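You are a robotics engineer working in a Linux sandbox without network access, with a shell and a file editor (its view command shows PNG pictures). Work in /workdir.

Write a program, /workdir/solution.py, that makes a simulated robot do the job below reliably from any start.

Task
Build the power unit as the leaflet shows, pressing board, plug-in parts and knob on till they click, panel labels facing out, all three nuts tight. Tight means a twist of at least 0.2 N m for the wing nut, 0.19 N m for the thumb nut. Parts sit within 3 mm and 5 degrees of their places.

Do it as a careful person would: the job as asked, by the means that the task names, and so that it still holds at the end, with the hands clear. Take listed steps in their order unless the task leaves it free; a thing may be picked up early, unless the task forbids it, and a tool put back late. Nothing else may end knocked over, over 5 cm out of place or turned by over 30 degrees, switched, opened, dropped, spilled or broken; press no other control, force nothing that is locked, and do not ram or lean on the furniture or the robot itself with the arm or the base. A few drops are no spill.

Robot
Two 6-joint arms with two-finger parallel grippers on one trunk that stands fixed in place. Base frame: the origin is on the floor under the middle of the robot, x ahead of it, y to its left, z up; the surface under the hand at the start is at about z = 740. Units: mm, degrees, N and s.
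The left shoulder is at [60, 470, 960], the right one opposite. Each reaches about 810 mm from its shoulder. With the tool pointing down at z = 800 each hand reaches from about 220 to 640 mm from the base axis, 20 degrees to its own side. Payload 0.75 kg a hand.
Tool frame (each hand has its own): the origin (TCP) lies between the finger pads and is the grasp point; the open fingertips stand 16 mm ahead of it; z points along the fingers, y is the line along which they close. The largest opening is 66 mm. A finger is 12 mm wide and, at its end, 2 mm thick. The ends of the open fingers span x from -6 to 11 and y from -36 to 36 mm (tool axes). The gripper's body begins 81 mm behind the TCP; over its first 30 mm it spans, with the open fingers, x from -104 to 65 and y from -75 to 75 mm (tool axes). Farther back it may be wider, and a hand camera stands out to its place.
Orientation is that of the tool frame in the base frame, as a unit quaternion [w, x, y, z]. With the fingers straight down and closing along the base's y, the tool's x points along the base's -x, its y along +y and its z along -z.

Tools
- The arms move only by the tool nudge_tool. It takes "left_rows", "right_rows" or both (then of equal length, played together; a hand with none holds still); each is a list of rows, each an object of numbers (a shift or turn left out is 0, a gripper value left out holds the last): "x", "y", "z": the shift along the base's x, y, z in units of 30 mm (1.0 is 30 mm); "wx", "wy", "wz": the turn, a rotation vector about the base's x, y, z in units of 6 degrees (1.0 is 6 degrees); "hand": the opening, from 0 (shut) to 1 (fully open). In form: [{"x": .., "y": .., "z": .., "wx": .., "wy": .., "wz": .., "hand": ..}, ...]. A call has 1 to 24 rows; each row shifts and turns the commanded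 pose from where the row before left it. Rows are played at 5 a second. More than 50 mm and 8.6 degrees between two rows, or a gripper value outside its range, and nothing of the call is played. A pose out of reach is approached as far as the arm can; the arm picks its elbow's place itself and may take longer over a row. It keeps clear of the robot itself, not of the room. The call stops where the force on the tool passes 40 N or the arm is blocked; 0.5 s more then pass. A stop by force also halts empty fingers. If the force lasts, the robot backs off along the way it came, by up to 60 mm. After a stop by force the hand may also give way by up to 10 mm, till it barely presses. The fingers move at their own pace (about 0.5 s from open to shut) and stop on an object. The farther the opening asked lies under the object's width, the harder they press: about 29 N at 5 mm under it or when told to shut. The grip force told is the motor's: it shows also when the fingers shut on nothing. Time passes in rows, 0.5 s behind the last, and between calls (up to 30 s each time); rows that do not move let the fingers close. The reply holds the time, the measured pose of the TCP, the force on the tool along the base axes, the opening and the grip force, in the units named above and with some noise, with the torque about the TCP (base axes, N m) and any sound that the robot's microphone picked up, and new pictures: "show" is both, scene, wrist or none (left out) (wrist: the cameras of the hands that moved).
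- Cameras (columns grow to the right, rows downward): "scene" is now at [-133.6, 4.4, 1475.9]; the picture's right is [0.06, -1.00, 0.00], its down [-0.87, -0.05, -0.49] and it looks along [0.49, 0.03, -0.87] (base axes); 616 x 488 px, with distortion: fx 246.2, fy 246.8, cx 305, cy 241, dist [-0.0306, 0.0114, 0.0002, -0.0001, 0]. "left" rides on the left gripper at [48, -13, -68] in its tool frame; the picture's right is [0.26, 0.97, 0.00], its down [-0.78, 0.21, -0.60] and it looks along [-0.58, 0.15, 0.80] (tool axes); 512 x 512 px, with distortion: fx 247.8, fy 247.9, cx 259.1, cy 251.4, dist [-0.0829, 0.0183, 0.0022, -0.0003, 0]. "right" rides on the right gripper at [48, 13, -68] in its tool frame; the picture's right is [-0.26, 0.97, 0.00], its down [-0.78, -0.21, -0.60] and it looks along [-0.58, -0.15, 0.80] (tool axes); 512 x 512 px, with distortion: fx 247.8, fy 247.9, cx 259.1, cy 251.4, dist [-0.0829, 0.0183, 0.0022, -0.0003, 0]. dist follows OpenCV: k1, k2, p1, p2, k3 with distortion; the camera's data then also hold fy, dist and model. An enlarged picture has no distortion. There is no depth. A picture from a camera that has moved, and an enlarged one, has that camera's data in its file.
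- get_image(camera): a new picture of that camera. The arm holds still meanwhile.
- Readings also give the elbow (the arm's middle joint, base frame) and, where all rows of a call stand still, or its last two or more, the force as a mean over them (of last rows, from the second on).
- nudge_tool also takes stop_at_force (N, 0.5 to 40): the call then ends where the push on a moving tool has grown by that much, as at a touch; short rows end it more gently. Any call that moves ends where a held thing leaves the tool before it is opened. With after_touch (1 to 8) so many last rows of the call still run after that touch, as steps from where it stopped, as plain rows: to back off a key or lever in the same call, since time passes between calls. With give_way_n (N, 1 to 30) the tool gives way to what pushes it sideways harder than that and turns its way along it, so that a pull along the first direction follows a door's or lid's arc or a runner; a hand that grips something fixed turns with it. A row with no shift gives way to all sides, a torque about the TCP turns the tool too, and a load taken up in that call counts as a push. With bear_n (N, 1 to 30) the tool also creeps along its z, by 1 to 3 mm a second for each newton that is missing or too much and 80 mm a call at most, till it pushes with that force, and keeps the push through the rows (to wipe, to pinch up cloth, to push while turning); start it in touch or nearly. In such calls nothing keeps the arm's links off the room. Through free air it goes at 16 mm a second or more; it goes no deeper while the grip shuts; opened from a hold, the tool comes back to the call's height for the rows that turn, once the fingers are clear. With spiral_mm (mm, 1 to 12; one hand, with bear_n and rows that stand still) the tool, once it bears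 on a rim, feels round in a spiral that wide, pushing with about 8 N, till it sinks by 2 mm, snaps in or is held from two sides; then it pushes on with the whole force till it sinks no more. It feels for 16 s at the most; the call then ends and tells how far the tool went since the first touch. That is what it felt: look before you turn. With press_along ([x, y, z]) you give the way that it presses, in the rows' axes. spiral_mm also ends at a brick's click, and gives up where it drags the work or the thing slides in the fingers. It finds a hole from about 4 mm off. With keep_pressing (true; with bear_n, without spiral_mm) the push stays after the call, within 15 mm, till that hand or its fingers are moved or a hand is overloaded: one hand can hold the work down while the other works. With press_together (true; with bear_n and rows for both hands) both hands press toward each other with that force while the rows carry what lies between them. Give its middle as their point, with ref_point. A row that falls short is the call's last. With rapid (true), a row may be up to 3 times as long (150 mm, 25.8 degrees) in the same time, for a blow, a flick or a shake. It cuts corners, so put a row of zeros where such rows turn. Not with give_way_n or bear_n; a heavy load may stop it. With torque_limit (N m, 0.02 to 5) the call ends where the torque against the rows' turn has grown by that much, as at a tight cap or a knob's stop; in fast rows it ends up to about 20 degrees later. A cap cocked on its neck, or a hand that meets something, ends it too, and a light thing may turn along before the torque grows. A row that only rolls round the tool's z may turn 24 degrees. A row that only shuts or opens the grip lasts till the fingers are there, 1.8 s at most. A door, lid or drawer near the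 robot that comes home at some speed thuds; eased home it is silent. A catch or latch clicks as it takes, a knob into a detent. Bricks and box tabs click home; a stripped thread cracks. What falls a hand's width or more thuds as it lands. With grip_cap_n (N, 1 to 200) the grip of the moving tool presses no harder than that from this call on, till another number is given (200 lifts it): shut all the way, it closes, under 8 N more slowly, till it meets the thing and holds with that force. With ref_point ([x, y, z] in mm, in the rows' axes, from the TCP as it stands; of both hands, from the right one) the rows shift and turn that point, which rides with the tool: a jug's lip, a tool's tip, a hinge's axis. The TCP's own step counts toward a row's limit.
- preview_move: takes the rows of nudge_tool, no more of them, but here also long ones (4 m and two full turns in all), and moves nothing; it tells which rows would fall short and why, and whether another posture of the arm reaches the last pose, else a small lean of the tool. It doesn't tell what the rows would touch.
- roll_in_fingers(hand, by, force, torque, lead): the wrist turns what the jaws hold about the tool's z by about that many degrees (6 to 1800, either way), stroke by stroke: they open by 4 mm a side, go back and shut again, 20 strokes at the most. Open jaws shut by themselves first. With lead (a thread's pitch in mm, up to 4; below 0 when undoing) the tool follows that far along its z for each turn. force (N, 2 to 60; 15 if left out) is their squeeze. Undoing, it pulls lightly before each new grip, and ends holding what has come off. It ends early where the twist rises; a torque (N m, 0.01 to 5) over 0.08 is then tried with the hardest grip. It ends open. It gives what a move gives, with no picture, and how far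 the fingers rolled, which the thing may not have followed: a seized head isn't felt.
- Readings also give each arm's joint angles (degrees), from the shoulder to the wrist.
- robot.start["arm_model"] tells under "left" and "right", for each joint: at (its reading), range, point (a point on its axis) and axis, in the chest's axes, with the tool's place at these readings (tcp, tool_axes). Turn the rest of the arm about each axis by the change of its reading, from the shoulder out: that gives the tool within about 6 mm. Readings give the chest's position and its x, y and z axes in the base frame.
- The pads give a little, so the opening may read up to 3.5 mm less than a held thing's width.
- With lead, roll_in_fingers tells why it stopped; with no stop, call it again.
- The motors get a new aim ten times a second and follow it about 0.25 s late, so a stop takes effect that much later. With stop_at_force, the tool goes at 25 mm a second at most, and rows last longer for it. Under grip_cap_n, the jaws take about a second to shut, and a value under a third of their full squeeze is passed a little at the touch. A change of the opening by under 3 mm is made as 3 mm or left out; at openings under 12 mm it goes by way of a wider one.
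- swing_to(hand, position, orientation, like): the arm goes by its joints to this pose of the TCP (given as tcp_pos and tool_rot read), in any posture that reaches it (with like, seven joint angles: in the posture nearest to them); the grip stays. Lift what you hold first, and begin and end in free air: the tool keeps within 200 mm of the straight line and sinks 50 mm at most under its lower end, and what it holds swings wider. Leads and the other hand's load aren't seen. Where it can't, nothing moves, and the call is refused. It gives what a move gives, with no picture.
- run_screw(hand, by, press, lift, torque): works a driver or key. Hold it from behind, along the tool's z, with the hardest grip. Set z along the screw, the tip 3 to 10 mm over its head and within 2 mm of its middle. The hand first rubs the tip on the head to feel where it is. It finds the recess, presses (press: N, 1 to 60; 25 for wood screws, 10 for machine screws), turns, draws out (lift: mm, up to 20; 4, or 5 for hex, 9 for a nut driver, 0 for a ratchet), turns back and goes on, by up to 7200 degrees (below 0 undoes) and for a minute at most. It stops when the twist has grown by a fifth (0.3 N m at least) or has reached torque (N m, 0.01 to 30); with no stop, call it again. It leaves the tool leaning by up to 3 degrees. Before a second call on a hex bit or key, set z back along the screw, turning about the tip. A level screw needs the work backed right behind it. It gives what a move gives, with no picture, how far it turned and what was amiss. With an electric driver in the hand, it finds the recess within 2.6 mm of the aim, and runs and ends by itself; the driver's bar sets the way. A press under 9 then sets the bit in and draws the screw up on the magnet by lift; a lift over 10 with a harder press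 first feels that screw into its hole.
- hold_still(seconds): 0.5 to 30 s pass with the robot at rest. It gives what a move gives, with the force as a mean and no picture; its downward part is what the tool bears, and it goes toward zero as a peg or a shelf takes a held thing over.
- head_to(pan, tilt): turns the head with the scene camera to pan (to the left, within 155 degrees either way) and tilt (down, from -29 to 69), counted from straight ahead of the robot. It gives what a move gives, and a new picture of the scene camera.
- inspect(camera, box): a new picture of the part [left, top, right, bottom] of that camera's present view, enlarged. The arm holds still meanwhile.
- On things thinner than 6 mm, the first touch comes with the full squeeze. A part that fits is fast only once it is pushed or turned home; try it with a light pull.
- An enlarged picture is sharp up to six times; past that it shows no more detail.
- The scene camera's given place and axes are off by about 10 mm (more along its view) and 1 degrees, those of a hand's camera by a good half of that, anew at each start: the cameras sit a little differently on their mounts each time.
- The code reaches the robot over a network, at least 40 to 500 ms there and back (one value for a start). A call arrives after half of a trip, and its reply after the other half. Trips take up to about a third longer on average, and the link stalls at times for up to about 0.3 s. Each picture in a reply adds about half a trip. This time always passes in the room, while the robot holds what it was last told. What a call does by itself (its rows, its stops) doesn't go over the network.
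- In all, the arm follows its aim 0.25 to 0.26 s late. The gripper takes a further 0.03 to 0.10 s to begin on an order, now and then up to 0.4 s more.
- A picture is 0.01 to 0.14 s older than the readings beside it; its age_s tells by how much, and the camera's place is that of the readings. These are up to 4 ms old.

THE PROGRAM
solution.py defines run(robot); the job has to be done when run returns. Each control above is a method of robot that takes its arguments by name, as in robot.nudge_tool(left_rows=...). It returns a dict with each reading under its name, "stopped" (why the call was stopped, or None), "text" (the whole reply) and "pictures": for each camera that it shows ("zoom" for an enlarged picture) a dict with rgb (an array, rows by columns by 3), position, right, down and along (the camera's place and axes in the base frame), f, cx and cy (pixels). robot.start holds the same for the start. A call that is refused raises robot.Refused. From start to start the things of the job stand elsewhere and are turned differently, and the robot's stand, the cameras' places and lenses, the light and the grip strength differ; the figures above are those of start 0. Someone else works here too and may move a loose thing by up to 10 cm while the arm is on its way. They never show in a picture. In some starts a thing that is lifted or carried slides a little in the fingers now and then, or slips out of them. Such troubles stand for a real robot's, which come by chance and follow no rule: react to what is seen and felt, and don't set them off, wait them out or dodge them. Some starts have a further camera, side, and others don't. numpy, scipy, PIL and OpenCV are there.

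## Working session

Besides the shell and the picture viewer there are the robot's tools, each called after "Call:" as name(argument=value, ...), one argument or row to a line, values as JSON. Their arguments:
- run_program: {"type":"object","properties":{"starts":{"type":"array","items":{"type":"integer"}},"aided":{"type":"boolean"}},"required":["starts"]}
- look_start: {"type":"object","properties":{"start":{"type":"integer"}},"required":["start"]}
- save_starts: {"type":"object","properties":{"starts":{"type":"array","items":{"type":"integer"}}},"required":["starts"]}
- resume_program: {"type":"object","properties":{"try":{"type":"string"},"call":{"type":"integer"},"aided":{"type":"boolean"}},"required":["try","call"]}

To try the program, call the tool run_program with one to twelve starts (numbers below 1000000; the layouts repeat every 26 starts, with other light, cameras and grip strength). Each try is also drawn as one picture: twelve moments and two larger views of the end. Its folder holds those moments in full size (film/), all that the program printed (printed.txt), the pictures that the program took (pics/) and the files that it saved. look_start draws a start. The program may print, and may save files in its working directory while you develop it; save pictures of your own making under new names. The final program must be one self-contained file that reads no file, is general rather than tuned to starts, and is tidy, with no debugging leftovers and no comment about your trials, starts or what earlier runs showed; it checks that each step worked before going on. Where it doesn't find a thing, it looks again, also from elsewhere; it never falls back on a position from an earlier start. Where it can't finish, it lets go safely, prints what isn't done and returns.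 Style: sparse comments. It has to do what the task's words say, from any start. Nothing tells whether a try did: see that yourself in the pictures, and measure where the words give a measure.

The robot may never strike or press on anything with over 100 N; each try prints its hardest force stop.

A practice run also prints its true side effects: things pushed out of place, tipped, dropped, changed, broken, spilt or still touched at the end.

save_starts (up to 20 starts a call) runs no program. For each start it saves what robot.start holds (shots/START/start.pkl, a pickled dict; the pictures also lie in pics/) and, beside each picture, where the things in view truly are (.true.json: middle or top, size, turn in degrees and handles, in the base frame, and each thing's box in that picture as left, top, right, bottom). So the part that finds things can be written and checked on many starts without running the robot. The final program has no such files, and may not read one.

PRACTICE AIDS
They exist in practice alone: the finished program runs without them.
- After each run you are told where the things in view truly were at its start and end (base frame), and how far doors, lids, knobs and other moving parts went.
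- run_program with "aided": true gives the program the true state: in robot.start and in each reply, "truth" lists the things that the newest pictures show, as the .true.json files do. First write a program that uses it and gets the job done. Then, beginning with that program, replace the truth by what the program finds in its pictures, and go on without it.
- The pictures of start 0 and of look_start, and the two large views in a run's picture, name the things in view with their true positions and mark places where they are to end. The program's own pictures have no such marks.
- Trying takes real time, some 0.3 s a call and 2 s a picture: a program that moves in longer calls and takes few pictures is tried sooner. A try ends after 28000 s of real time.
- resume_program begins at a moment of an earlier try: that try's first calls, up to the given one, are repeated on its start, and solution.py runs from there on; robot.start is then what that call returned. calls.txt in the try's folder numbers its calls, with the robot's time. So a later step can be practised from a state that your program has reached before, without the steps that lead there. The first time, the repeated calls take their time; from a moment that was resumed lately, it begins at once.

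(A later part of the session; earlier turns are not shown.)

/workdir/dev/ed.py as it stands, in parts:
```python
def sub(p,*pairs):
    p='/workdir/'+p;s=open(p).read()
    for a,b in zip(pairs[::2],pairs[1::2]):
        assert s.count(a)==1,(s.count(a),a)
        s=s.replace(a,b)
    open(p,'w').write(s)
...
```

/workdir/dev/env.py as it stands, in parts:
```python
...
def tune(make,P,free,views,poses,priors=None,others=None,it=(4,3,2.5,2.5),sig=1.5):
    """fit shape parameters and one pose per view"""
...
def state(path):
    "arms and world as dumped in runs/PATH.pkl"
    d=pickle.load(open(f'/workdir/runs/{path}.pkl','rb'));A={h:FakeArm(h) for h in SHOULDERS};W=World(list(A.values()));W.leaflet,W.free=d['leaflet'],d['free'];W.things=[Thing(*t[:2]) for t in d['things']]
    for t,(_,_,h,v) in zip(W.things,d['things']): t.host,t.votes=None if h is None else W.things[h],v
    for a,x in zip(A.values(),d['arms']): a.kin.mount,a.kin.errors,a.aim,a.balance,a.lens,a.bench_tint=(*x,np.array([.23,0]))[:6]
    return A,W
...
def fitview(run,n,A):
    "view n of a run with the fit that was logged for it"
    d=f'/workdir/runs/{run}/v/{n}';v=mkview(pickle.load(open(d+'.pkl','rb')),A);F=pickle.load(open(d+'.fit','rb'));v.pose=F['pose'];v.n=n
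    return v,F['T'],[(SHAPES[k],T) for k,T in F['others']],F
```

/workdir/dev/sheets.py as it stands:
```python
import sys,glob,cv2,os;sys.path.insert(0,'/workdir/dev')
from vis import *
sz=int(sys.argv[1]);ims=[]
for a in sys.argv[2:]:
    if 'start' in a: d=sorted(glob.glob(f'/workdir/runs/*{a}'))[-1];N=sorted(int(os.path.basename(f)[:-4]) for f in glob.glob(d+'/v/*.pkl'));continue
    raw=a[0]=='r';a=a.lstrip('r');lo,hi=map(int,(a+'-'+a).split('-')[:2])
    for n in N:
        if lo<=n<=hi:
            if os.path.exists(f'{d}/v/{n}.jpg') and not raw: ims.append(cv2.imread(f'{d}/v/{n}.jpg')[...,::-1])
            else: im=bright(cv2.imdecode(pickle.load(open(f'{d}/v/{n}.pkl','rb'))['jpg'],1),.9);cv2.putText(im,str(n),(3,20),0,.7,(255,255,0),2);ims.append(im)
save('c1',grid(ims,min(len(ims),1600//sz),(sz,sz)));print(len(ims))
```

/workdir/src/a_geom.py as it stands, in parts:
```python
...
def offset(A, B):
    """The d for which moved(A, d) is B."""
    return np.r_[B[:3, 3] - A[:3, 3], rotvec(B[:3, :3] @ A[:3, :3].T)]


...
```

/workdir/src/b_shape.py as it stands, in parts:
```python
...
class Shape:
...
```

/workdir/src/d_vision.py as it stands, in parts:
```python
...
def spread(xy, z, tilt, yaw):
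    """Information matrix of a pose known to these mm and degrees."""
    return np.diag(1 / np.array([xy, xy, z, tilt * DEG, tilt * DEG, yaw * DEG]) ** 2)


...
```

```bash
cd /workdir && grep -n "def sight_held" -B2 -A75 src/k_world.py; cat dev/full.sh; cat dev/lint.py
```

```text
245-        return [view] if f.score > 0.4 else []
246-
247:    def sight_held(self, load, doubt=0.0):
248-        """Renews a thing's place in the fingers. The farther it seems to have moved, the clearer that has to show."""
249-        arm, thing = load.arm, load.thing
250-        views = self.second_view(load) if "panel" in thing.name else []
251-        views.append(arm.close_view(apply(arm.tool @ load.pose, thing.shape.corners), 9))
252-        tool, others = views[-1].tool, self.bodies(thing)
253-        T, pad, lever = tool @ load.pose, apply(tool, PAD), np.eye(6)
254-        lever[:3, 3:] = skew(pad - T[:3, 3])
255-        lever = lever @ np.kron(np.eye(2), tool[:3, :3])
256-        roll = thing.kind.rolls * 4 * DEG * np.r_[0, 0, 0, T[:3, 2]]
257-        firm, slid, askew = (np.linalg.inv(lever @ np.diag(give ** 2) @ lever.T + np.outer(roll, roll)) for give in GIVE)
258-
259-        def swung(pose, swings):
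260-            return [tool @ about(PAD, turn(np.multiply(swing, DEG))) @ pose for swing in swings]
261-
262-        def merit(f):
263-            return f.score - min(0.3 * min(norm(offset(tool @ pose, f.pose)[3:]) for pose in load.anchors), 0.12)
264-
265-        rolled = [tool @ pose @ rz(a * DEG) for pose in load.anchors for a in (0, -7, 7)[:1 + 2 * thing.kind.rolls]]
266-        skewed = swung(load.pose, [*SKEWS, *np.outer((-24, -12, 12, 24), tool[2, :3])]) + [raised(T, -12), raised(T, -20)]
267-        guesses = [(firm, rolled, 0, 1, 0.03),
268-                   (slid, swung(load.squared(load.pose), SWINGS), 11, max(0.9 * load.score, 0.5), 0.06),
269-                   (askew, skewed, 11, 0.45 - doubt, 0.12)]
270-        f = fit(views, thing.shape, T, 100 * firm, others, catch=0.5) if load.seen else Fit(T)
271-        if "panel" in thing.name:
272-            f, guesses = Fit(T), guesses[1:len(views)]
273-        for prior, poses, search, poor, gain in guesses:
274-            if f.score < poor:
275-                other = max((fit(views, thing.shape, pose, prior, others, search, catch)
276-                             for pose, catch in product(poses, (3,) if search else (3, 1))), key=merit)
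277-                if merit(other) > max(merit(f) + gain + doubt, 0.3):
278-                    f = other
279-                    if search:
280-                        load.anchors[1:] = [inv(tool) @ f.pose]
281-                        log("anchor", offset(load.pose, load.anchors[1]) * U)  #D
282-        log("held", f.score, f.count, offset(load.pose, inv(tool) @ f.pose) * U, arm.width)  #D
283-        [snap(v, [(thing.shape, f.pose)], others, "held") for v in views]  #D
284-        load.seen = f.score > 0.3
285-        if load.seen:
286-            load.pose, load.score = inv(tool) @ f.pose, f.score
287-        thing.pose = arm.tool @ load.pose
288-        return load.seen
289-
290-    def sight_unit(self, arm, search=0.0):
291-        """Renews the unit's pose as this camera sees it; False if too little of it is seen where it should be."""
292-        chassis, view = self.named("chassis"), arm.picture()
293-        frame = [chassis, *[thing for thing in map(self.named, LARGE) if thing.host][:1]]
294-        shape, others = joined([(thing.shape, inv(chassis.pose) @ thing.pose) for thing in frame]), self.bodies(*frame)
295-        prior, yaws = (spread(12, 2, 0.4, 6), (0, -3, 3, -6, 6)) if search > 10 else (spread(2, 2, 0.4, 0.7), [0])
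296-        starts = [about(apply(arm.tool, PAD), rz(yaw * DEG)) @ chassis.pose for yaw in yaws]
297-        f = max((fit(view, shape, level(T), prior, others, reach, 2.5, 1000, T) for T, reach in product(starts, {0, search})),
298-                key=lambda f: f.score)
299-        log("unit", f.score, f.count, offset(chassis.pose, f.pose) * U)  #D
300-        snap(view, [(shape, f.pose)], others, "unit")  #D
301-        if f.score > 0.45 and f.count > 35:
302-            chassis.pose = f.pose
303-            return True
304-        return False
305-
306-    def check_unit(self):
307-        """Looks at the whole unit from above."""
308-        chassis = self.named("chassis")
309-        arm = self.face(chassis.middle, 230, UP, [self.nearest_arm(chassis.middle)])
310-        chassis.lost = not self.sight_unit(arm, 8)
311-
312-    def slots(self, thing):
313-        """The places in which a panel can stand."""
314-        places = [("rack", T) for _, T in STOCK["rack"]] + [(site.host, site.pose) for site in STEPS if "panel" in site.part]
315-        return [min(self.named(host).pose @ T @ shift(x, 0, 0) @ thing.kind.twins, key=lambda T: norm(offset(thing.pose, T)[3:]))
316-                for (host, T), x in product(places, (0, -20, 20))]
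317-
318-    def candidates(self, thing, views, near):
319-        """Fits of a lost thing in the cells near, the best first."""
320-        whole = [other for other in self.things if other is thing or thing.name == "chassis" and other.host]
321-        shape = joined([(other.shape, inv(thing.pose) @ other.pose) for other in whole])
322-        finder, heights = self.finder(views, *whole), self.relief(*whole).height(Finder.CELLS, True)
#!/bin/bash
# the real program with logging
cat > /workdir/solution.py <<EOT
exec(open('/workdir/dev/harness.py').read())
TRIES=10;real=run
def run(robot):
  try: real(Spy(robot));log('ALL OVER')
  except Exception: log(traceback.format_exc());print('CRASH')
EOT
# crude check: attributes used but never defined, names never defined, definitions never used
import ast,glob,builtins,sys,numpy as np,cv2,re
src=''.join(l for f in sorted(glob.glob('/workdir/src/*.py')) for l in open(f) if not l.rstrip().endswith('#D'));t=ast.parse(src)
N=list(ast.walk(t));da={n.attr for n in N if isinstance(n,ast.Attribute) and isinstance(n.ctx,ast.Store)};df={n.name for n in N if isinstance(n,(ast.FunctionDef,ast.ClassDef))}
nt=set(' '.join(re.findall(r'namedtuple\("\w+", "(.*)"',src)).split())
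ua={n.attr for n in N if isinstance(n,ast.Attribute) and isinstance(n.ctx,ast.Load)};lib=set().union(*[dir(x) for x in(np,np.ndarray,np.linalg,cv2,str,list,dict,np.add,np.random.default_rng(),np.random)])
print('attr?',ua-da-df-nt-lib-{'ConvexHull','Refused','align_vectors','as_matrix','equations','environ','nudge_tool','get_image','inspect','start','query','detectAndCompute','pt'})
dn={n.id for n in N if isinstance(n,ast.Name) and isinstance(n.ctx,ast.Store)}|{(a.asname or a.name) for n in N if isinstance(n,(ast.Import,ast.ImportFrom)) for a in n.names};ar={n.arg for n in N if isinstance(n,ast.arg)}
un={n.id for n in N if isinstance(n,ast.Name) and isinstance(n.ctx,ast.Load)}
print('name?',un-dn-df-ar-set(dir(builtins))-{n.name for n in N if isinstance(n,ast.ExceptHandler)},'unused',(dn|df|da|ar)-un-ua-{'_','run','__init__','__len__'})
print(len(src.splitlines()),'lines; long:',sum(len(l)>130 for l in src.splitlines()))
if len(sys.argv)>1: open('/workdir/solution.py','w').write(src)
```

```bash
cd /workdir && cat dev/ed.py && cat dev/h1.py && grep -n "knob" src/*.py && sed -n 1,40p src/c_parts.py && cat dev/harness.py
```

```text
def sub(p,*pairs):
    p='/workdir/'+p;s=open(p).read()
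    for a,b in zip(pairs[::2],pairs[1::2]):
        assert s.count(a)==1,(s.count(a),a)
        s=s.replace(a,b)
    open(p,'w').write(s)
def cut(p,a,b,new):
    "replace from marker a up to (not including) marker b; b=None: to the end"
    p='/workdir/'+p;s=open(p).read();assert s.count(a)==1,(s.count(a),a);i=s.index(a);j=s.index(b,i+1) if b else len(s)
    open(p,'w').write(s[:i]+new+s[j:])
# replay of in-hand sightings with the present code; prints where it differs from the run
exec(open('/workdir/dev/env.py').read())
for run in sys.argv[1:]:
    d=f'/workdir/runs/{run}';L=[l.replace('[',' ').replace(']',' ').split() for l in open(d+'/log.txt')];L=[w for w in L if len(w)>2 and w[2] not in('play','TEXT','anchor')]
    load=None;cnt=0;t0=time.process_time()
    for i,w in enumerate(L):
        if w[2]=='####': A,W=state(f'{run}/state{w[0]}')
        if w[2]=='held':
            v,T,others,F=fitview(run,int(w[0]),A)
            if 'panel' in F['name']: continue
            arm=v.arm;arm.tool,arm.width=v.tool,v.width;arm.close_view=lambda *a:v;W.bodies=lambda *a:others;old=inv(v.tool)@T
            if L[i-1][2]=='grip':
                first=moved(old,-np.array(w[5:11],float)/U);th=Thing(F['name'],v.tool@first);load=Load(arm,th,inv(first),v.width)
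            W.sight_held(load,0.1*(L[i-1][2]=='unit'));e=offset(old,load.pose)*U;cnt+=1
            if norm(e[:3])>1 or norm(e[3:5])>2 or not load.seen: print(run[-2:],w[0],F['name'],L[i-1][2],w[3],round(load.score,2),load.seen,e.round(1),'from first',(offset(load.anchors[0],load.pose)*U).round(1))
    print(run,cnt,round(time.process_time()-t0))
src/c_parts.py:133:    "knob": [rod(12.1, 0, 17, "orange"), rod(3.4, -0.05, 0, "copper", "b")],
src/i_things.py:94:    Kind("knob", [("y", 24, (0, 0, 9))], same=YAWS, fallen="xZ"),
src/i_things.py:135:    Site("knob", "lid", (70, -48, 4), 12.5, clicks=True),
src/k_world.py:19:SUNDRIES = ["rack", "fuse holder", "transformer", "relay", "capacitor", "capacitor", "terminal block", "knob",


# ---------------------------------------------------------------- the parts
# Each stands on z = 0 as it sits in the unit: x along the unit, -y its front, keyed corner at +x +y.

def rod(r, z0, z1, colour, use="bts", x=0.0, y=0.0, r_top=None):
    outline = circle(r)
    return prism(outline + (x, y), z0, z1, colour, use, outline * (r_top or r) / r + (x, y))


def spot(outline, z, colour):
    return prism(outline, z, z + 0.05, colour, "t")


def socket(x, y, w, d, z0, z1, colour, cut=0.0):
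    a, b = w / 2 + 0.45, d / 2 + 0.45
    section = [(0, z0), (2.55, z0), (2.55, z1), (1.2, z1), (0, z1 - 1.2)]
    mitres = [[(s * (a + out), t * (b + out), z) for out, z in section]
              for s, t in ((1, 1), (-1, 1), (-1, -1), (1, -1))]
    walls = [Solid(mitres[i - 1], mitres[i], colour, "s") for i in range(4)]
    if cut:
        walls.append(prism([(a, b), (a - cut, b), (a, b - cut)], z0, z1 - 1.2, colour))
    return [s.at(shift(x, y, 0)) for s in walls]


def plug(w, d, cut, colour):
    tabs = [block(s * (w / 2 + 0.05), s * (w / 2 - 8), -2, 2, -0.05, 3, "metal") for s in (-1, 1)]
    return [prism(keyed(w, d, cut), 0, 7, colour), *tabs]


def chassis_solids():
    side = [block(120, 132, -73.5, 73.5, 0, 67.9, "teal"), block(125, 132, -82, 82, 0, 67.9, "teal"),
            block(120, 125, 76.5, 82, 0, 67.9, "teal", "bs"), block(120, 125, -82, -76.5, 0, 67.9, "teal", "bs"),
            rod(3, 68, 81.5, "white", "bs", 126), rod(3, 81.5, 83, "white", "ts", 126, 0, 2)]
    posts = [(-28, 56), (-28, -56), (108, 56), (40, 0), (24, 57), (108, -57)]
    return [block(-124, 124, -81.8, 81.8, 0, 6, "grey"), block(38.3, 101.6, -109.8, -81, 0, 6, "grey"),
            *side, *[s.at(rz(np.pi)) for s in side],
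            rod(3, 6, 44, "metal", "", -80, 34), rod(3, 44, 57.5, "metal", "s", -80, 34),
            rod(3, 57.5, 59, "metal", "ts", -80, 34, 2),
            *[rod(4.5, 6, 11.55, "white", "bts", x, y) for x, y in posts],
# dev harness: logging + overlays. exec'd by solution.py
exec(open('/workdir/dev/env.py').read())
import traceback,re
LOG=open('log.txt','w',buffering=1);NOW=[0,0];os.makedirs('v',exist_ok=True)
def fmt(a):
    if isinstance(a,(float,np.floating)): return '%.2f'%a
    if isinstance(a,np.ndarray): return '['+' '.join('%.1f'%x for x in a.ravel())+']'
    return str(a)
def log(*a): print('%d %.0f'%tuple(NOW),*map(fmt,a),file=LOG)
TRUTH=open('truth.pkl','wb')
class Spy:
    def __init__(s,r): s.r=r;s.start=r.start;s.Refused=r.Refused;s.truth=None
    def __getattr__(s,n):
        def f(**k):
            x=getattr(s.r,n)(**k);NOW[0]+=1;NOW[1]=x.get('time',NOW[1])
            if x.get('truth') and n=='get_image': pickle.dump((NOW[0],x['truth']),TRUTH);TRUTH.flush()
            t=[l for l in x['text'].split('\n') if l and not re.match(r'(time|stops so far|chest|head pan|(left|right)(_\w+|_joint angles|_mean force| joints allow.*):)',l)]
            if n in('inspect','get_image'): t=[l for l in t if 'heard' in l]
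            if t: log('  TEXT',' | '.join(t)[:400])
            return x
        return f
_pic=Arm.picture
def pic(s,box=None):
    v=_pic(s,box);v.n=NOW[0];pickle.dump(packview(v),open(f'v/{v.n}.pkl','wb'));return v
Arm.picture=pic
TR=open('trace.txt','w',buffering=1);_nudge=Arm.nudge
def nudge(s,steps,*a,**k):
    try: _nudge(s,steps,*a,**k)
    finally: print(NOW[0],s.side[0],len(steps),fmt(np.sum(steps,0)[:3]),fmt(apply(s.tool,PAD)),fmt(s.q/DEG),fmt(np.array(s.reply[s.side+'_ft_force'])),s.width,file=TR)
Arm.nudge=nudge
def snap(view,bodies,others,text):
    nm={id(s):n for n,s in SHAPES.items()};pickle.dump(dict(text=text,pose=view.pose,tool=view.tool,name=nm.get(id(bodies[0][0])),T=bodies[0][1],others=[(nm[id(s)],T) for s,T in others]),open(f'v/{view.n}.fit','wb'))
    cv2.imwrite(f'v/{view.n}.jpg',lab(draw(view,bodies,[*others,*view.hand]),f'{view.n} {text}')[...,::-1])
def note(*a): log(*a)
def dump(H,i):
    W=H.world;pickle.dump(dict(i=i,arms=[(a.kin.mount,a.kin.errors,a.aim,a.balance,a.lens,a.bench_tint) for a in H.arms],leaflet=W.leaflet,free=W.free,
      things=[(t.name,t.local,t.host and W.things.index(t.host),t.votes) for t in W.things]),open(f'state{NOW[0]}.pkl','wb'));log('#### STATE',i,STEPS[i].part if i<len(STEPS) else '')
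def checkpoint(J): dump(J.hands,len(STEPS)-len(J.sites))
def restore(H,path):
    d=pickle.load(open(path,'rb'));W=H.world;W.leaflet,W.free=d['leaflet'],d['free'];W.things=[Thing(*t[:2]) for t in d['things']];NOW[0]=int(path.split('state')[-1][:-4])
    for t,(_,_,h,v) in zip(W.things,d['things']): t.host,t.votes=None if h is None else W.things[h],v
    for a,x in zip(H.arms,d['arms']): a.kin.mount,a.kin.errors,a.aim,a.balance,a.lens,a.bench_tint=(*x,np.array([.23,0]))[:6]
    return d['i']
TRIES=5
```

```bash
cd /workdir && grep -n "def tune" -A22 dev/env.py; grep -n "def fitview" -A8 dev/env.py; grep -n "def state" -A8 dev/env.py; for r in 043_start35 043_start40 042_start13; do awk '/STATE 17/,/STATE 18/' runs/$r/log.txt | grep -E "sight|held|seat|####" | cut -c1-140; done
```

```text
28:def tune(make,P,free,views,poses,priors=None,others=None,it=(4,3,2.5,2.5),sig=1.5):
29-    """fit shape parameters and one pose per view"""
30-    P=dict(P);poses=list(poses);p0=list(poses);P0=dict(P)
31-    for width in it:
32-        sh=make(P);alt=[make({**P,k:P[k]+.01}) for k in free];n=len(free);N=n+6*len(views)
33-        H=np.zeros((N,N));g=np.zeros(N);sc=[]
34-        H[:n,:n]=np.eye(n)/sig**2;g[:n]=[(P0[k]-P[k])/sig**2 for k in free]
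35-        for i,(v,T) in enumerate(zip(views,poses)):
36-            o=Outline(v,sh,T,others[i] if others else getattr(v,'hand',()),2500);s=slice(n+6*i,n+6*i+6)
37-            pr=spread(30,30,10,10) if priors is None else priors
38-            H[s,s]+=pr;g[s]+=pr@offset(T,p0[i])
39-            if len(o)<10: continue
40-            e,st,J=o.match(T,int(width+1),1,.7*width);A=np.zeros((len(e),N));A[:,s]=J
41-            for j,a in enumerate(alt):
42-                dp=((a.a-sh.a)[o.edge]*(1-o.along[:,None])+(a.b-sh.b)[o.edge]*o.along[:,None])/.01
43-                A[:,j]=((dp@T[:3,:3].T)*J[:,:3]).sum(1)
44-            w=o.weight*st/(1+(e/(.5*width))**2)**2*.3
45-            H+=(A*w[:,None]).T@A;g+=A.T@(w*e);sc.append(o.weight@(st/(1+(e/1.5)**4))/o.weight.sum())
46-        d=np.linalg.solve(H,g)
47-        for j,k in enumerate(free): P[k]+=d[j]
48-        poses=[moved(T,d[n+6*i:n+6*i+6]) for i,T in enumerate(poses)]
49-    sd=np.sqrt(np.diag(np.linalg.inv(H)))
50-    print('scores',np.array(sc));print(', '.join(f'{k}={P[k]:.2f}'+('?' if sd[j]>.3 else '') for j,k in enumerate(free)))
98:def fitview(run,n,A):
99-    "view n of a run with the fit that was logged for it"
100-    d=f'/workdir/runs/{run}/v/{n}';v=mkview(pickle.load(open(d+'.pkl','rb')),A);F=pickle.load(open(d+'.fit','rb'));v.pose=F['pose'];v.n=n
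101-    return v,F['T'],[(SHAPES[k],T) for k,T in F['others']],F
91:def state(path):
92-    "arms and world as dumped in runs/PATH.pkl"
93-    d=pickle.load(open(f'/workdir/runs/{path}.pkl','rb'));A={h:FakeArm(h) for h in SHOULDERS};W=World(list(A.values()));W.leaflet,W.free=d['leaflet'],d['free'];W.things=[Thing(*t[:2]) for t in d['things']]
94-    for t,(_,_,h,v) in zip(W.things,d['things']): t.host,t.votes=None if h is None else W.things[h],v
95-    for a,x in zip(A.values(),d['arms']): a.kin.mount,a.kin.errors,a.aim,a.balance,a.lens,a.bench_tint=(*x,np.array([.23,0]))[:6]
96-    return A,W
97-def wrap(a): return (a+np.pi)%(2*np.pi)-np.pi
98-def fitview(run,n,A):
99-    "view n of a run with the fit that was logged for it"
1277 1724 #### STATE 17 knob
1280 1732 sight knob 0.52 0.91 414 [-0.3 -2.2 -1.4 0.1 -0.0 1.8]
1287 1739 held 0.53 445 [0.1 0.4 0.7 0.1 2.0 -0.3] 22.20
1289 1742 held 0.53 450 [-0.0 0.1 -0.0 -0.0 -0.2 -0.0] 22.20
1293 1747 held 0.56 451 [0.0 -0.0 -0.0 0.0 -0.0 -0.0] 22.20
1314 1785 sight knob 0.72 0.91 424 [-2.3 4.8 -0.0 -0.0 -0.3 -0.2]
1321 1793 held 0.53 473 [1.0 0.3 1.2 0.2 0.0 -0.0] 22.60
1323 1796 held 0.54 474 [-0.0 0.1 -0.0 -0.1 -0.0 0.0] 22.60
1327 1800 held 0.56 470 [0.0 -0.0 -0.0 0.1 0.1 -0.0] 22.60
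1348 1839 sight knob 0.75 0.89 407 [0.3 0.1 -0.4 -0.1 -0.4 -2.6]
1355 1846 held 0.49 478 [1.0 0.3 0.6 0.1 0.1 -0.1] 22.70
1357 1850 held 0.57 467 [0.3 0.2 -0.3 -0.0 1.8 -0.0] 22.70
1362 1854 held 0.52 468 [-0.0 0.0 -0.0 0.1 -0.2 -0.0] 22.70
1373 1865 held 0.48 468 [0.2 0.0 0.1 0.0 0.5 -0.0] 22.70
1375 1868 held 0.49 465 [-0.3 -0.0 -0.2 -0.1 0.1 0.0] 22.70
1381 1874 sight knob 0.51 0.92 505 [1.0 1.3 0.1 0.2 -1.0 -0.0]
1381 1874 #### STATE 18 thumb nut
1262 1542 #### STATE 17 knob
1265 1550 sight knob 0.76 0.94 418 [-0.5 0.2 0.2 -0.1 -0.2 -4.0]
1272 1557 held 0.59 475 [0.3 0.1 0.3 0.1 0.2 -0.1] 22.80
1274 1560 held 0.57 474 [-0.0 0.0 0.0 -0.0 -0.3 0.0] 22.80
1282 1574 sight knob 0.80 0.88 416 [-0.6 -1.0 -0.2 0.1 0.1 4.0]
1289 1580 held 0.58 492 [-0.2 0.1 -0.0 0.0 0.2 0.0] 22.90
1291 1583 held 0.57 493 [-0.0 0.0 0.1 0.1 0.0 -0.0] 22.90
1295 1586 held 0.55 492 [0.0 -0.0 -0.0 0.0 0.1 -0.0] 22.90
1310 1602 held 0.52 492 [-0.1 -0.0 -0.0 0.0 -0.3 -0.0] 22.90
1316 1608 sight knob 0.59 0.90 487 [-0.3 -0.3 -0.1 0.8 0.7 -0.5]
1316 1608 #### STATE 18 thumb nut
1459 2096 #### STATE 17 knob
1462 2105 sight knob 0.62 0.91 422 [-0.2 -0.2 0.7 0.1 -0.1 -4.0]
1469 2113 held 0.57 481 [0.4 0.0 0.1 -0.2 -0.0 0.1] 22.90
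1471 2117 held 0.54 486 [-0.0 0.0 0.0 0.1 0.1 -0.0] 22.90
1476 2122 held 0.54 485 [-0.0 0.0 0.0 -0.0 -0.1 -0.0] 22.90
1486 2132 held 0.53 484 [0.4 0.1 -0.5 0.0 2.3 -0.0] 22.90
1488 2134 held 0.53 483 [-0.0 0.0 -0.0 0.0 -0.1 -0.0] 22.90
1490 2135 held 0.51 484 [-0.6 -0.0 -0.2 0.0 -0.4 -0.0] 22.90
1495 2144 held 0.53 399 [-8.0 0.1 -7.5 -0.1 -1.1 0.0] 22.30
1506 2157 sight knob 0.58 0.92 398 [1.8 1.0 0.9 0.0 0.0 2.5]
1513 2165 held 0.54 488 [0.2 0.0 -0.0 -0.1 1.3 0.0] 22.70
1515 2169 held 0.50 487 [-0.2 0.0 0.2 0.1 -1.4 -0.0] 22.70
1519 2173 held 0.51 488 [0.0 -0.0 -0.0 0.0 -0.0 -0.0] 22.70
1532 2187 held 0.44 488 [-0.0 0.0 -0.0 -0.1 -0.2 0.0] 22.70
1534 2190 held 0.45 488 [-0.1 0.0 -0.0 -0.0 0.2 0.0] 22.70
1536 2192 held 0.49 486 [-0.5 -0.1 -0.4 0.0 0.6 -0.0] 22.70
1542 2198 sight knob 0.56 0.94 428 [5.6 6.6 8.5 2.5 -1.5 0.3]
1542 2198 #### STATE 18 thumb nut
```

```bash
cd /workdir && awk '/STATE 17/,/STATE 18/' runs/042_start13/log.txt | tail -25 | cut -c1-170; python3 dev/sheets.py 400 042_start13 1519 1532 1536 1542 r043_start35 1355 1381
```

```text
1504 2155 == pick knob 1.03 right 24 20.02
1506 2157 sight knob 0.58 0.92 398 [1.8 1.0 0.9 0.0 0.0 2.5]
1510 2162 at [1.9 0.6 1.7 -0.1 -0.0 0.9]
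1511 2164 grip 22.70 31.10
1513 2165 held 0.54 488 [0.2 0.0 -0.0 -0.1 1.3 0.0] 22.70
1513 2165 put 0.85 True [373.7 67.3 812.9]
1515 2169 held 0.50 487 [-0.2 0.0 0.2 0.1 -1.4 -0.0] 22.70
1516 2169 unit 0.89 152 [-0.1 -0.8 -0.9 -0.1 -0.8 0.0]
1519 2173 held 0.51 488 [0.0 -0.0 -0.0 0.0 -0.0 -0.0] 22.70
1520 2173 unit 0.86 139 [0.0 -0.2 -0.1 -0.0 0.0 0.0]
1521 2175 at [-1.2 0.4 0.1 0.2 -0.2 -0.4]
1525 2181 at [-0.5 0.1 -0.8 -0.0 0.2 -0.0]
1530 2186 sunk [0.4 1.3 2.6 0.2 0.1 0.1]
1531 2187 push 8 [0.4 1.3 2.3 0.2 0.1 0.2] [3.7 6.7 11.7]
1532 2187 held 0.44 488 [-0.0 0.0 -0.0 -0.1 -0.2 0.0] 22.70
1533 2190 push 14 [-0.2 0.4 1.9 0.1 0.1 0.2] [-1.3 -2.0 15.3]
1534 2190 held 0.45 488 [-0.1 0.0 -0.0 -0.0 0.2 0.0] 22.70
1535 2192 push 20 [-0.8 -1.0 1.1 -0.6 0.5 0.2] [5.5 9.3 19.9]
1536 2192 held 0.49 486 [-0.5 -0.1 -0.4 0.0 0.6 -0.0] 22.70
1537 2194   TEXT heard: snap
1537 2194 push 26 [-5.5 -5.5 -8.6 -2.7 2.1 -0.1] [4.7 9.2 23.2]
1541 2198 unit 0.89 146 [-0.0 0.2 0.1 0.1 -0.1 0.1]
1542 2198 sight knob 0.56 0.94 428 [5.6 6.6 8.5 2.5 -1.5 0.3]
1542 2198 check [0.1 0.6 0.6 -0.3 0.7 0.0] heard: snap
1542 2198 #### STATE 18 thumb nutTraceback (most recent call last):
  File "/workdir/dev/sheets.py", line 5, in <module>
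    if 'start' in a: d=sorted(glob.glob(f'/workdir/runs/*{a}'))[-1];N=sorted(int(os.path.basename(f)[:-4]) for f in glob.glob(d+'/v/*.pkl'));continue
                       ~~~~~~~~~~~~~~~~~~~~~~~~~~~~~~~~~~~~~~~~^^^^
IndexError: list index out of range
```

View /workdir/pics/c1.png

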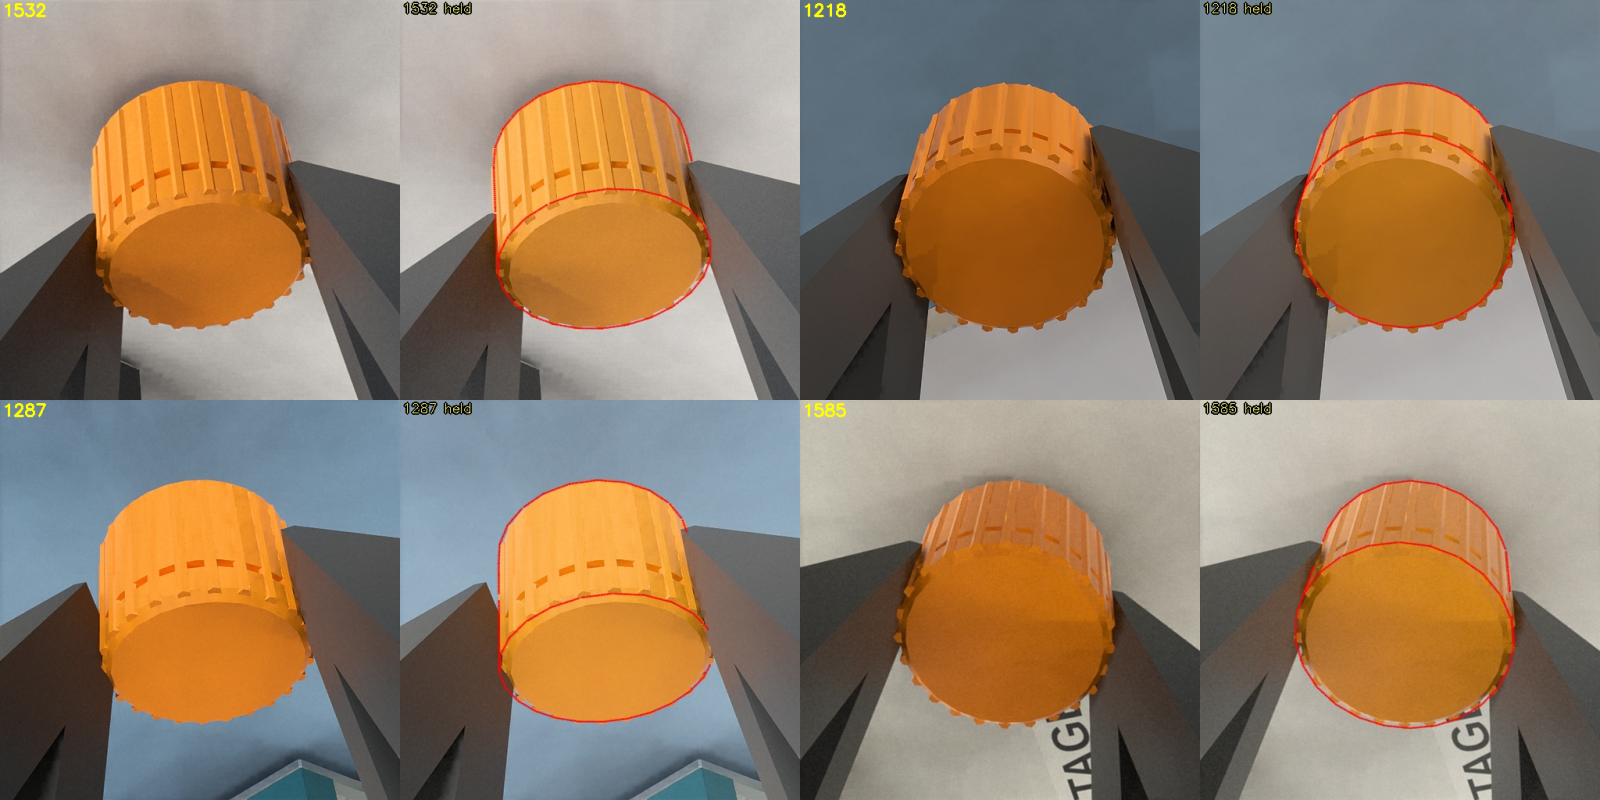

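```bash
cd /workdir && cat > dev/t_knob.py <<'EOF'
exec(open('/workdir/dev/env.py').read())
V=[];Ts=[];O=[]
for run,ns in (('042_start13',(1462,1469,1495,1506,1513,1532,1542)),('043_start35',(1280,1287,1314,1321,1355,1373,1381)),('043_start40',(1265,1272,1289,1310,1316))):
    st=sorted(int(f.split('state')[-1][:-4]) for f in glob.glob(f'/workdir/runs/{run}/state*.pkl'))
    for n in ns:
        A,W=state(f'{run}/state{max(s for s in st if s<=n)}')
        v,T,others,F=fitview(run,n,A);V.append(v);Ts.append(T);O.append(others)
def make(P): return Shape([rod(P['r'],0,P['h'],"orange","bs"),rod(P['r'],P['h'],P['H'],"orange",P['use'],r_top=P['rt']),rod(3.4,-0.05,0,"copper","b")])
def ev(sh): print(np.array([fit(v,sh,T,spread(1,1,2,2),o,0,2).score for v,T,o in zip(V,Ts,O)]))
ev(SHAPES['knob'])
P=dict(r=12.05,h=16,H=17,rt=11,use='ts')
ev(make(P))
out=tune(make,P,['r','h','H','rt'],V,Ts,spread(1,1,2,2),[[*o,*v.hand] for o,v in zip(O,V)])
print(out and out[0]); 
if out: ev(make(out[0]))
EOF
python3 dev/t_knob.py; sed -n 50,53p dev/env.py
```

```text
[0.65 0.57 0.54 0.59 0.56 0.45 0.56 0.54 0.56 0.72 0.56 0.58 0.48 0.52 0.75 0.61 0.58 0.53 0.59]
[0.65 0.51 0.62 0.77 0.53 0.58 0.69 0.8  0.66 0.82 0.7  0.72 0.57 0.59 0.81 0.68 0.57 0.51 0.51]
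scores [0.59 0.54 0.62 0.58 0.59 0.55 0.47 0.56 0.63 0.64 0.62 0.63 0.58 0.31 0.63 0.58 0.33 0.29 0.47]
r=12.15, h=15.52, H=17.58, rt=10.89
{'r': np.float64(12.149938046225058), 'h': np.float64(15.516300496796738), 'H': np.float64(17.584060952881824), 'rt': np.float64(10.891124714003483), 'use': 'ts'}
[0.58 0.64 0.55 0.58 0.57 0.58 0.54 0.55 0.58 0.64 0.7  0.7  0.58 0.47 0.68 0.67 0.37 0.39 0.43]
    print('scores',np.array(sc));print(', '.join(f'{k}={P[k]:.2f}'+('?' if sd[j]>.3 else '') for j,k in enumerate(free)))
    return P,poses
def truth(s):
    T={}
```

```bash
cd /workdir && python3 - <<'EOF'
s=open('dev/t_knob.py').read().split("ev(SHAPES")[0]
exec(s)
def ev(sh):
    F=[fit(v,sh,T,spread(1,1,2,2),o,0,2) for v,T,o in zip(V,Ts,O)];sc=np.array([f.score for f in F]);d=np.array([offset(T,f.pose)[:3]@T[:3,:3] for f,T in zip(F,Ts)])
    return sc.mean().round(3),sc.min().round(2),d[:,2].mean().round(2)
print(ev(SHAPES['knob']))
for r,h,H,rt in product((11.9,12.1),(16,),(16.5,17,17.5),(10.7,11,11.3)):
    print(r,h,H,rt,ev(make(dict(r=r,h=h,H=H,rt=rt,use='ts'))))
EOF
```

```text
(np.float64(0.576), np.float64(0.45), np.float64(-0.01))
11.9 16 16.5 10.7 (np.float64(0.726), np.float64(0.57), np.float64(0.04))
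11.9 16 16.5 11 (np.float64(0.665), np.float64(0.39), np.float64(0.06))
11.9 16 16.5 11.3 (np.float64(0.541), np.float64(0.42), np.float64(0.18))
11.9 16 17 10.7 (np.float64(0.569), np.float64(0.38), np.float64(0.36))
11.9 16 17 11 (np.float64(0.564), np.float64(0.43), np.float64(0.45))
11.9 16 17 11.3 (np.float64(0.411), np.float64(0.25), np.float64(0.23))
11.9 16 17.5 10.7 (np.float64(0.635), np.float64(0.39), np.float64(0.49))
11.9 16 17.5 11 (np.float64(0.455), np.float64(0.31), np.float64(0.26))
11.9 16 17.5 11.3 (np.float64(0.46), np.float64(0.32), np.float64(0.1))
12.1 16 16.5 10.7 (np.float64(0.804), np.float64(0.61), np.float64(0.18))
12.1 16 16.5 11 (np.float64(0.805), np.float64(0.62), np.float64(0.18))
12.1 16 16.5 11.3 (np.float64(0.749), np.float64(0.53), np.float64(0.47))
12.1 16 17 10.7 (np.float64(0.756), np.float64(0.54), np.float64(0.46))
12.1 16 17 11 (np.float64(0.666), np.float64(0.5), np.float64(0.49))
12.1 16 17 11.3 (np.float64(0.677), np.float64(0.5), np.float64(0.47))
12.1 16 17.5 10.7 (np.float64(0.731), np.float64(0.52), np.float64(0.46))
12.1 16 17.5 11 (np.float64(0.705), np.float64(0.52), np.float64(0.24))
12.1 16 17.5 11.3 (np.float64(0.487), np.float64(0.29), np.float64(0.1))
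```

```bash
cd /workdir && python3 - <<'EOF'
s=open('dev/t_knob.py').read().split("ev(SHAPES")[0]
exec(s)
def ev(sh):
    F=[fit(v,sh,T,spread(1,1,2,2),o,0,2) for v,T,o in zip(V,Ts,O)];sc=np.array([f.score for f in F]);d=np.array([offset(T,f.pose)[:3]@T[:3,:3] for f,T in zip(F,Ts)])
    return '%.3f %.2f %.2f'%(sc.mean(),sc.min(),d[:,2].mean())
for r,h,H,rt in product((12.1,12.25),(15,15.5,16),(16.1,16.5),(10.85,)):
    print(r,h,H,rt,ev(make(dict(r=r,h=h,H=H,rt=rt,use='ts'))))
EOF
```

```text
12.1 15 16.1 10.85 0.598 0.40 0.12
12.1 15 16.5 10.85 0.548 0.32 0.33
12.1 15.5 16.1 10.85 0.811 0.63 0.16
12.1 15.5 16.5 10.85 0.610 0.40 0.25
12.1 16 16.1 10.85 0.804 0.61 0.18
12.1 16 16.5 10.85 0.805 0.61 0.18
12.25 15 16.1 10.85 0.603 0.39 0.08
12.25 15 16.5 10.85 0.580 0.34 0.26
12.25 15.5 16.1 10.85 0.813 0.61 0.03
12.25 15.5 16.5 10.85 0.719 0.49 0.12
12.25 16 16.1 10.85 0.810 0.61 0.03
12.25 16 16.5 10.85 0.810 0.61 0.03
```

```bash
cd /workdir && python3 - <<'EOF'
exec(open('dev/ed.py').read())
sub('src/k_world.py',
'''            return f.score - min(0.3 * min(norm(offset(tool @ pose, f.pose)[3:]) for pose in load.anchors), 0.12)
''',
'''            ways = [offset(tool @ pose, f.pose) for pose in load.anchors]
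            return f.score - min(0.16, *(0.005 * norm(way[:3]) + 0.3 * norm(way[3:]) for way in ways))
''')
EOF
time python3 dev/h1.py 042_start13 043_start39 | cut -c1-150
```

```text
13 1073 fuse push 0.89 0.92 True [-0.1 -0.1 -3.3  0.1 11.4  0.6] from first [ 1.  -0.   0.3  0.2  0.2  0.6]
042_start13 124 17
39 1108 fuse held 0.82 0.82 True [-0.  -2.1  0.3 15.7  0.6  7.2] from first [ -6.3  -0.   -3.8  -0.1 -44.6   0.6]
39 1112 fuse put 0.77 0.76 True [-0.  -2.1  0.2 15.7  0.4  7.2] from first [ -6.3  -0.   -3.8  -0.1 -44.6   0.6]
39 1382 terminal block unit 0.51 0.41 True [ 0.5 -0.2 -1.3  0.  -1.   0. ] from first [ 0.6 -0.1  0.5  0.1 -0.7 -0.2]
043_start39 110 13
real	0m30.593s
user	0m30.298s
sys	0m0.129s
```

```bash
cd /workdir && python3 dev/lint.py && dev/full.sh && cat solution.py && cp -r src bak/src_ctx12 && df -h /workdir | tail -1 && du -sh runs
```

```text
attr? {'from_rotvec', 'SPREAD', 'CORNER', 'CELLS', 'as_rotvec', 'from_matrix', 'setter'}
name? set() unused set()
2586 lines; long: 3
exec(open('/workdir/dev/harness.py').read())
TRIES=10;real=run
def run(robot):
  try: real(Spy(robot));log('ALL OVER')
  except Exception: log(traceback.format_exc());print('CRASH')
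/dev/vda        252G  9.7G   72G  12% /
8.0G	runs
```

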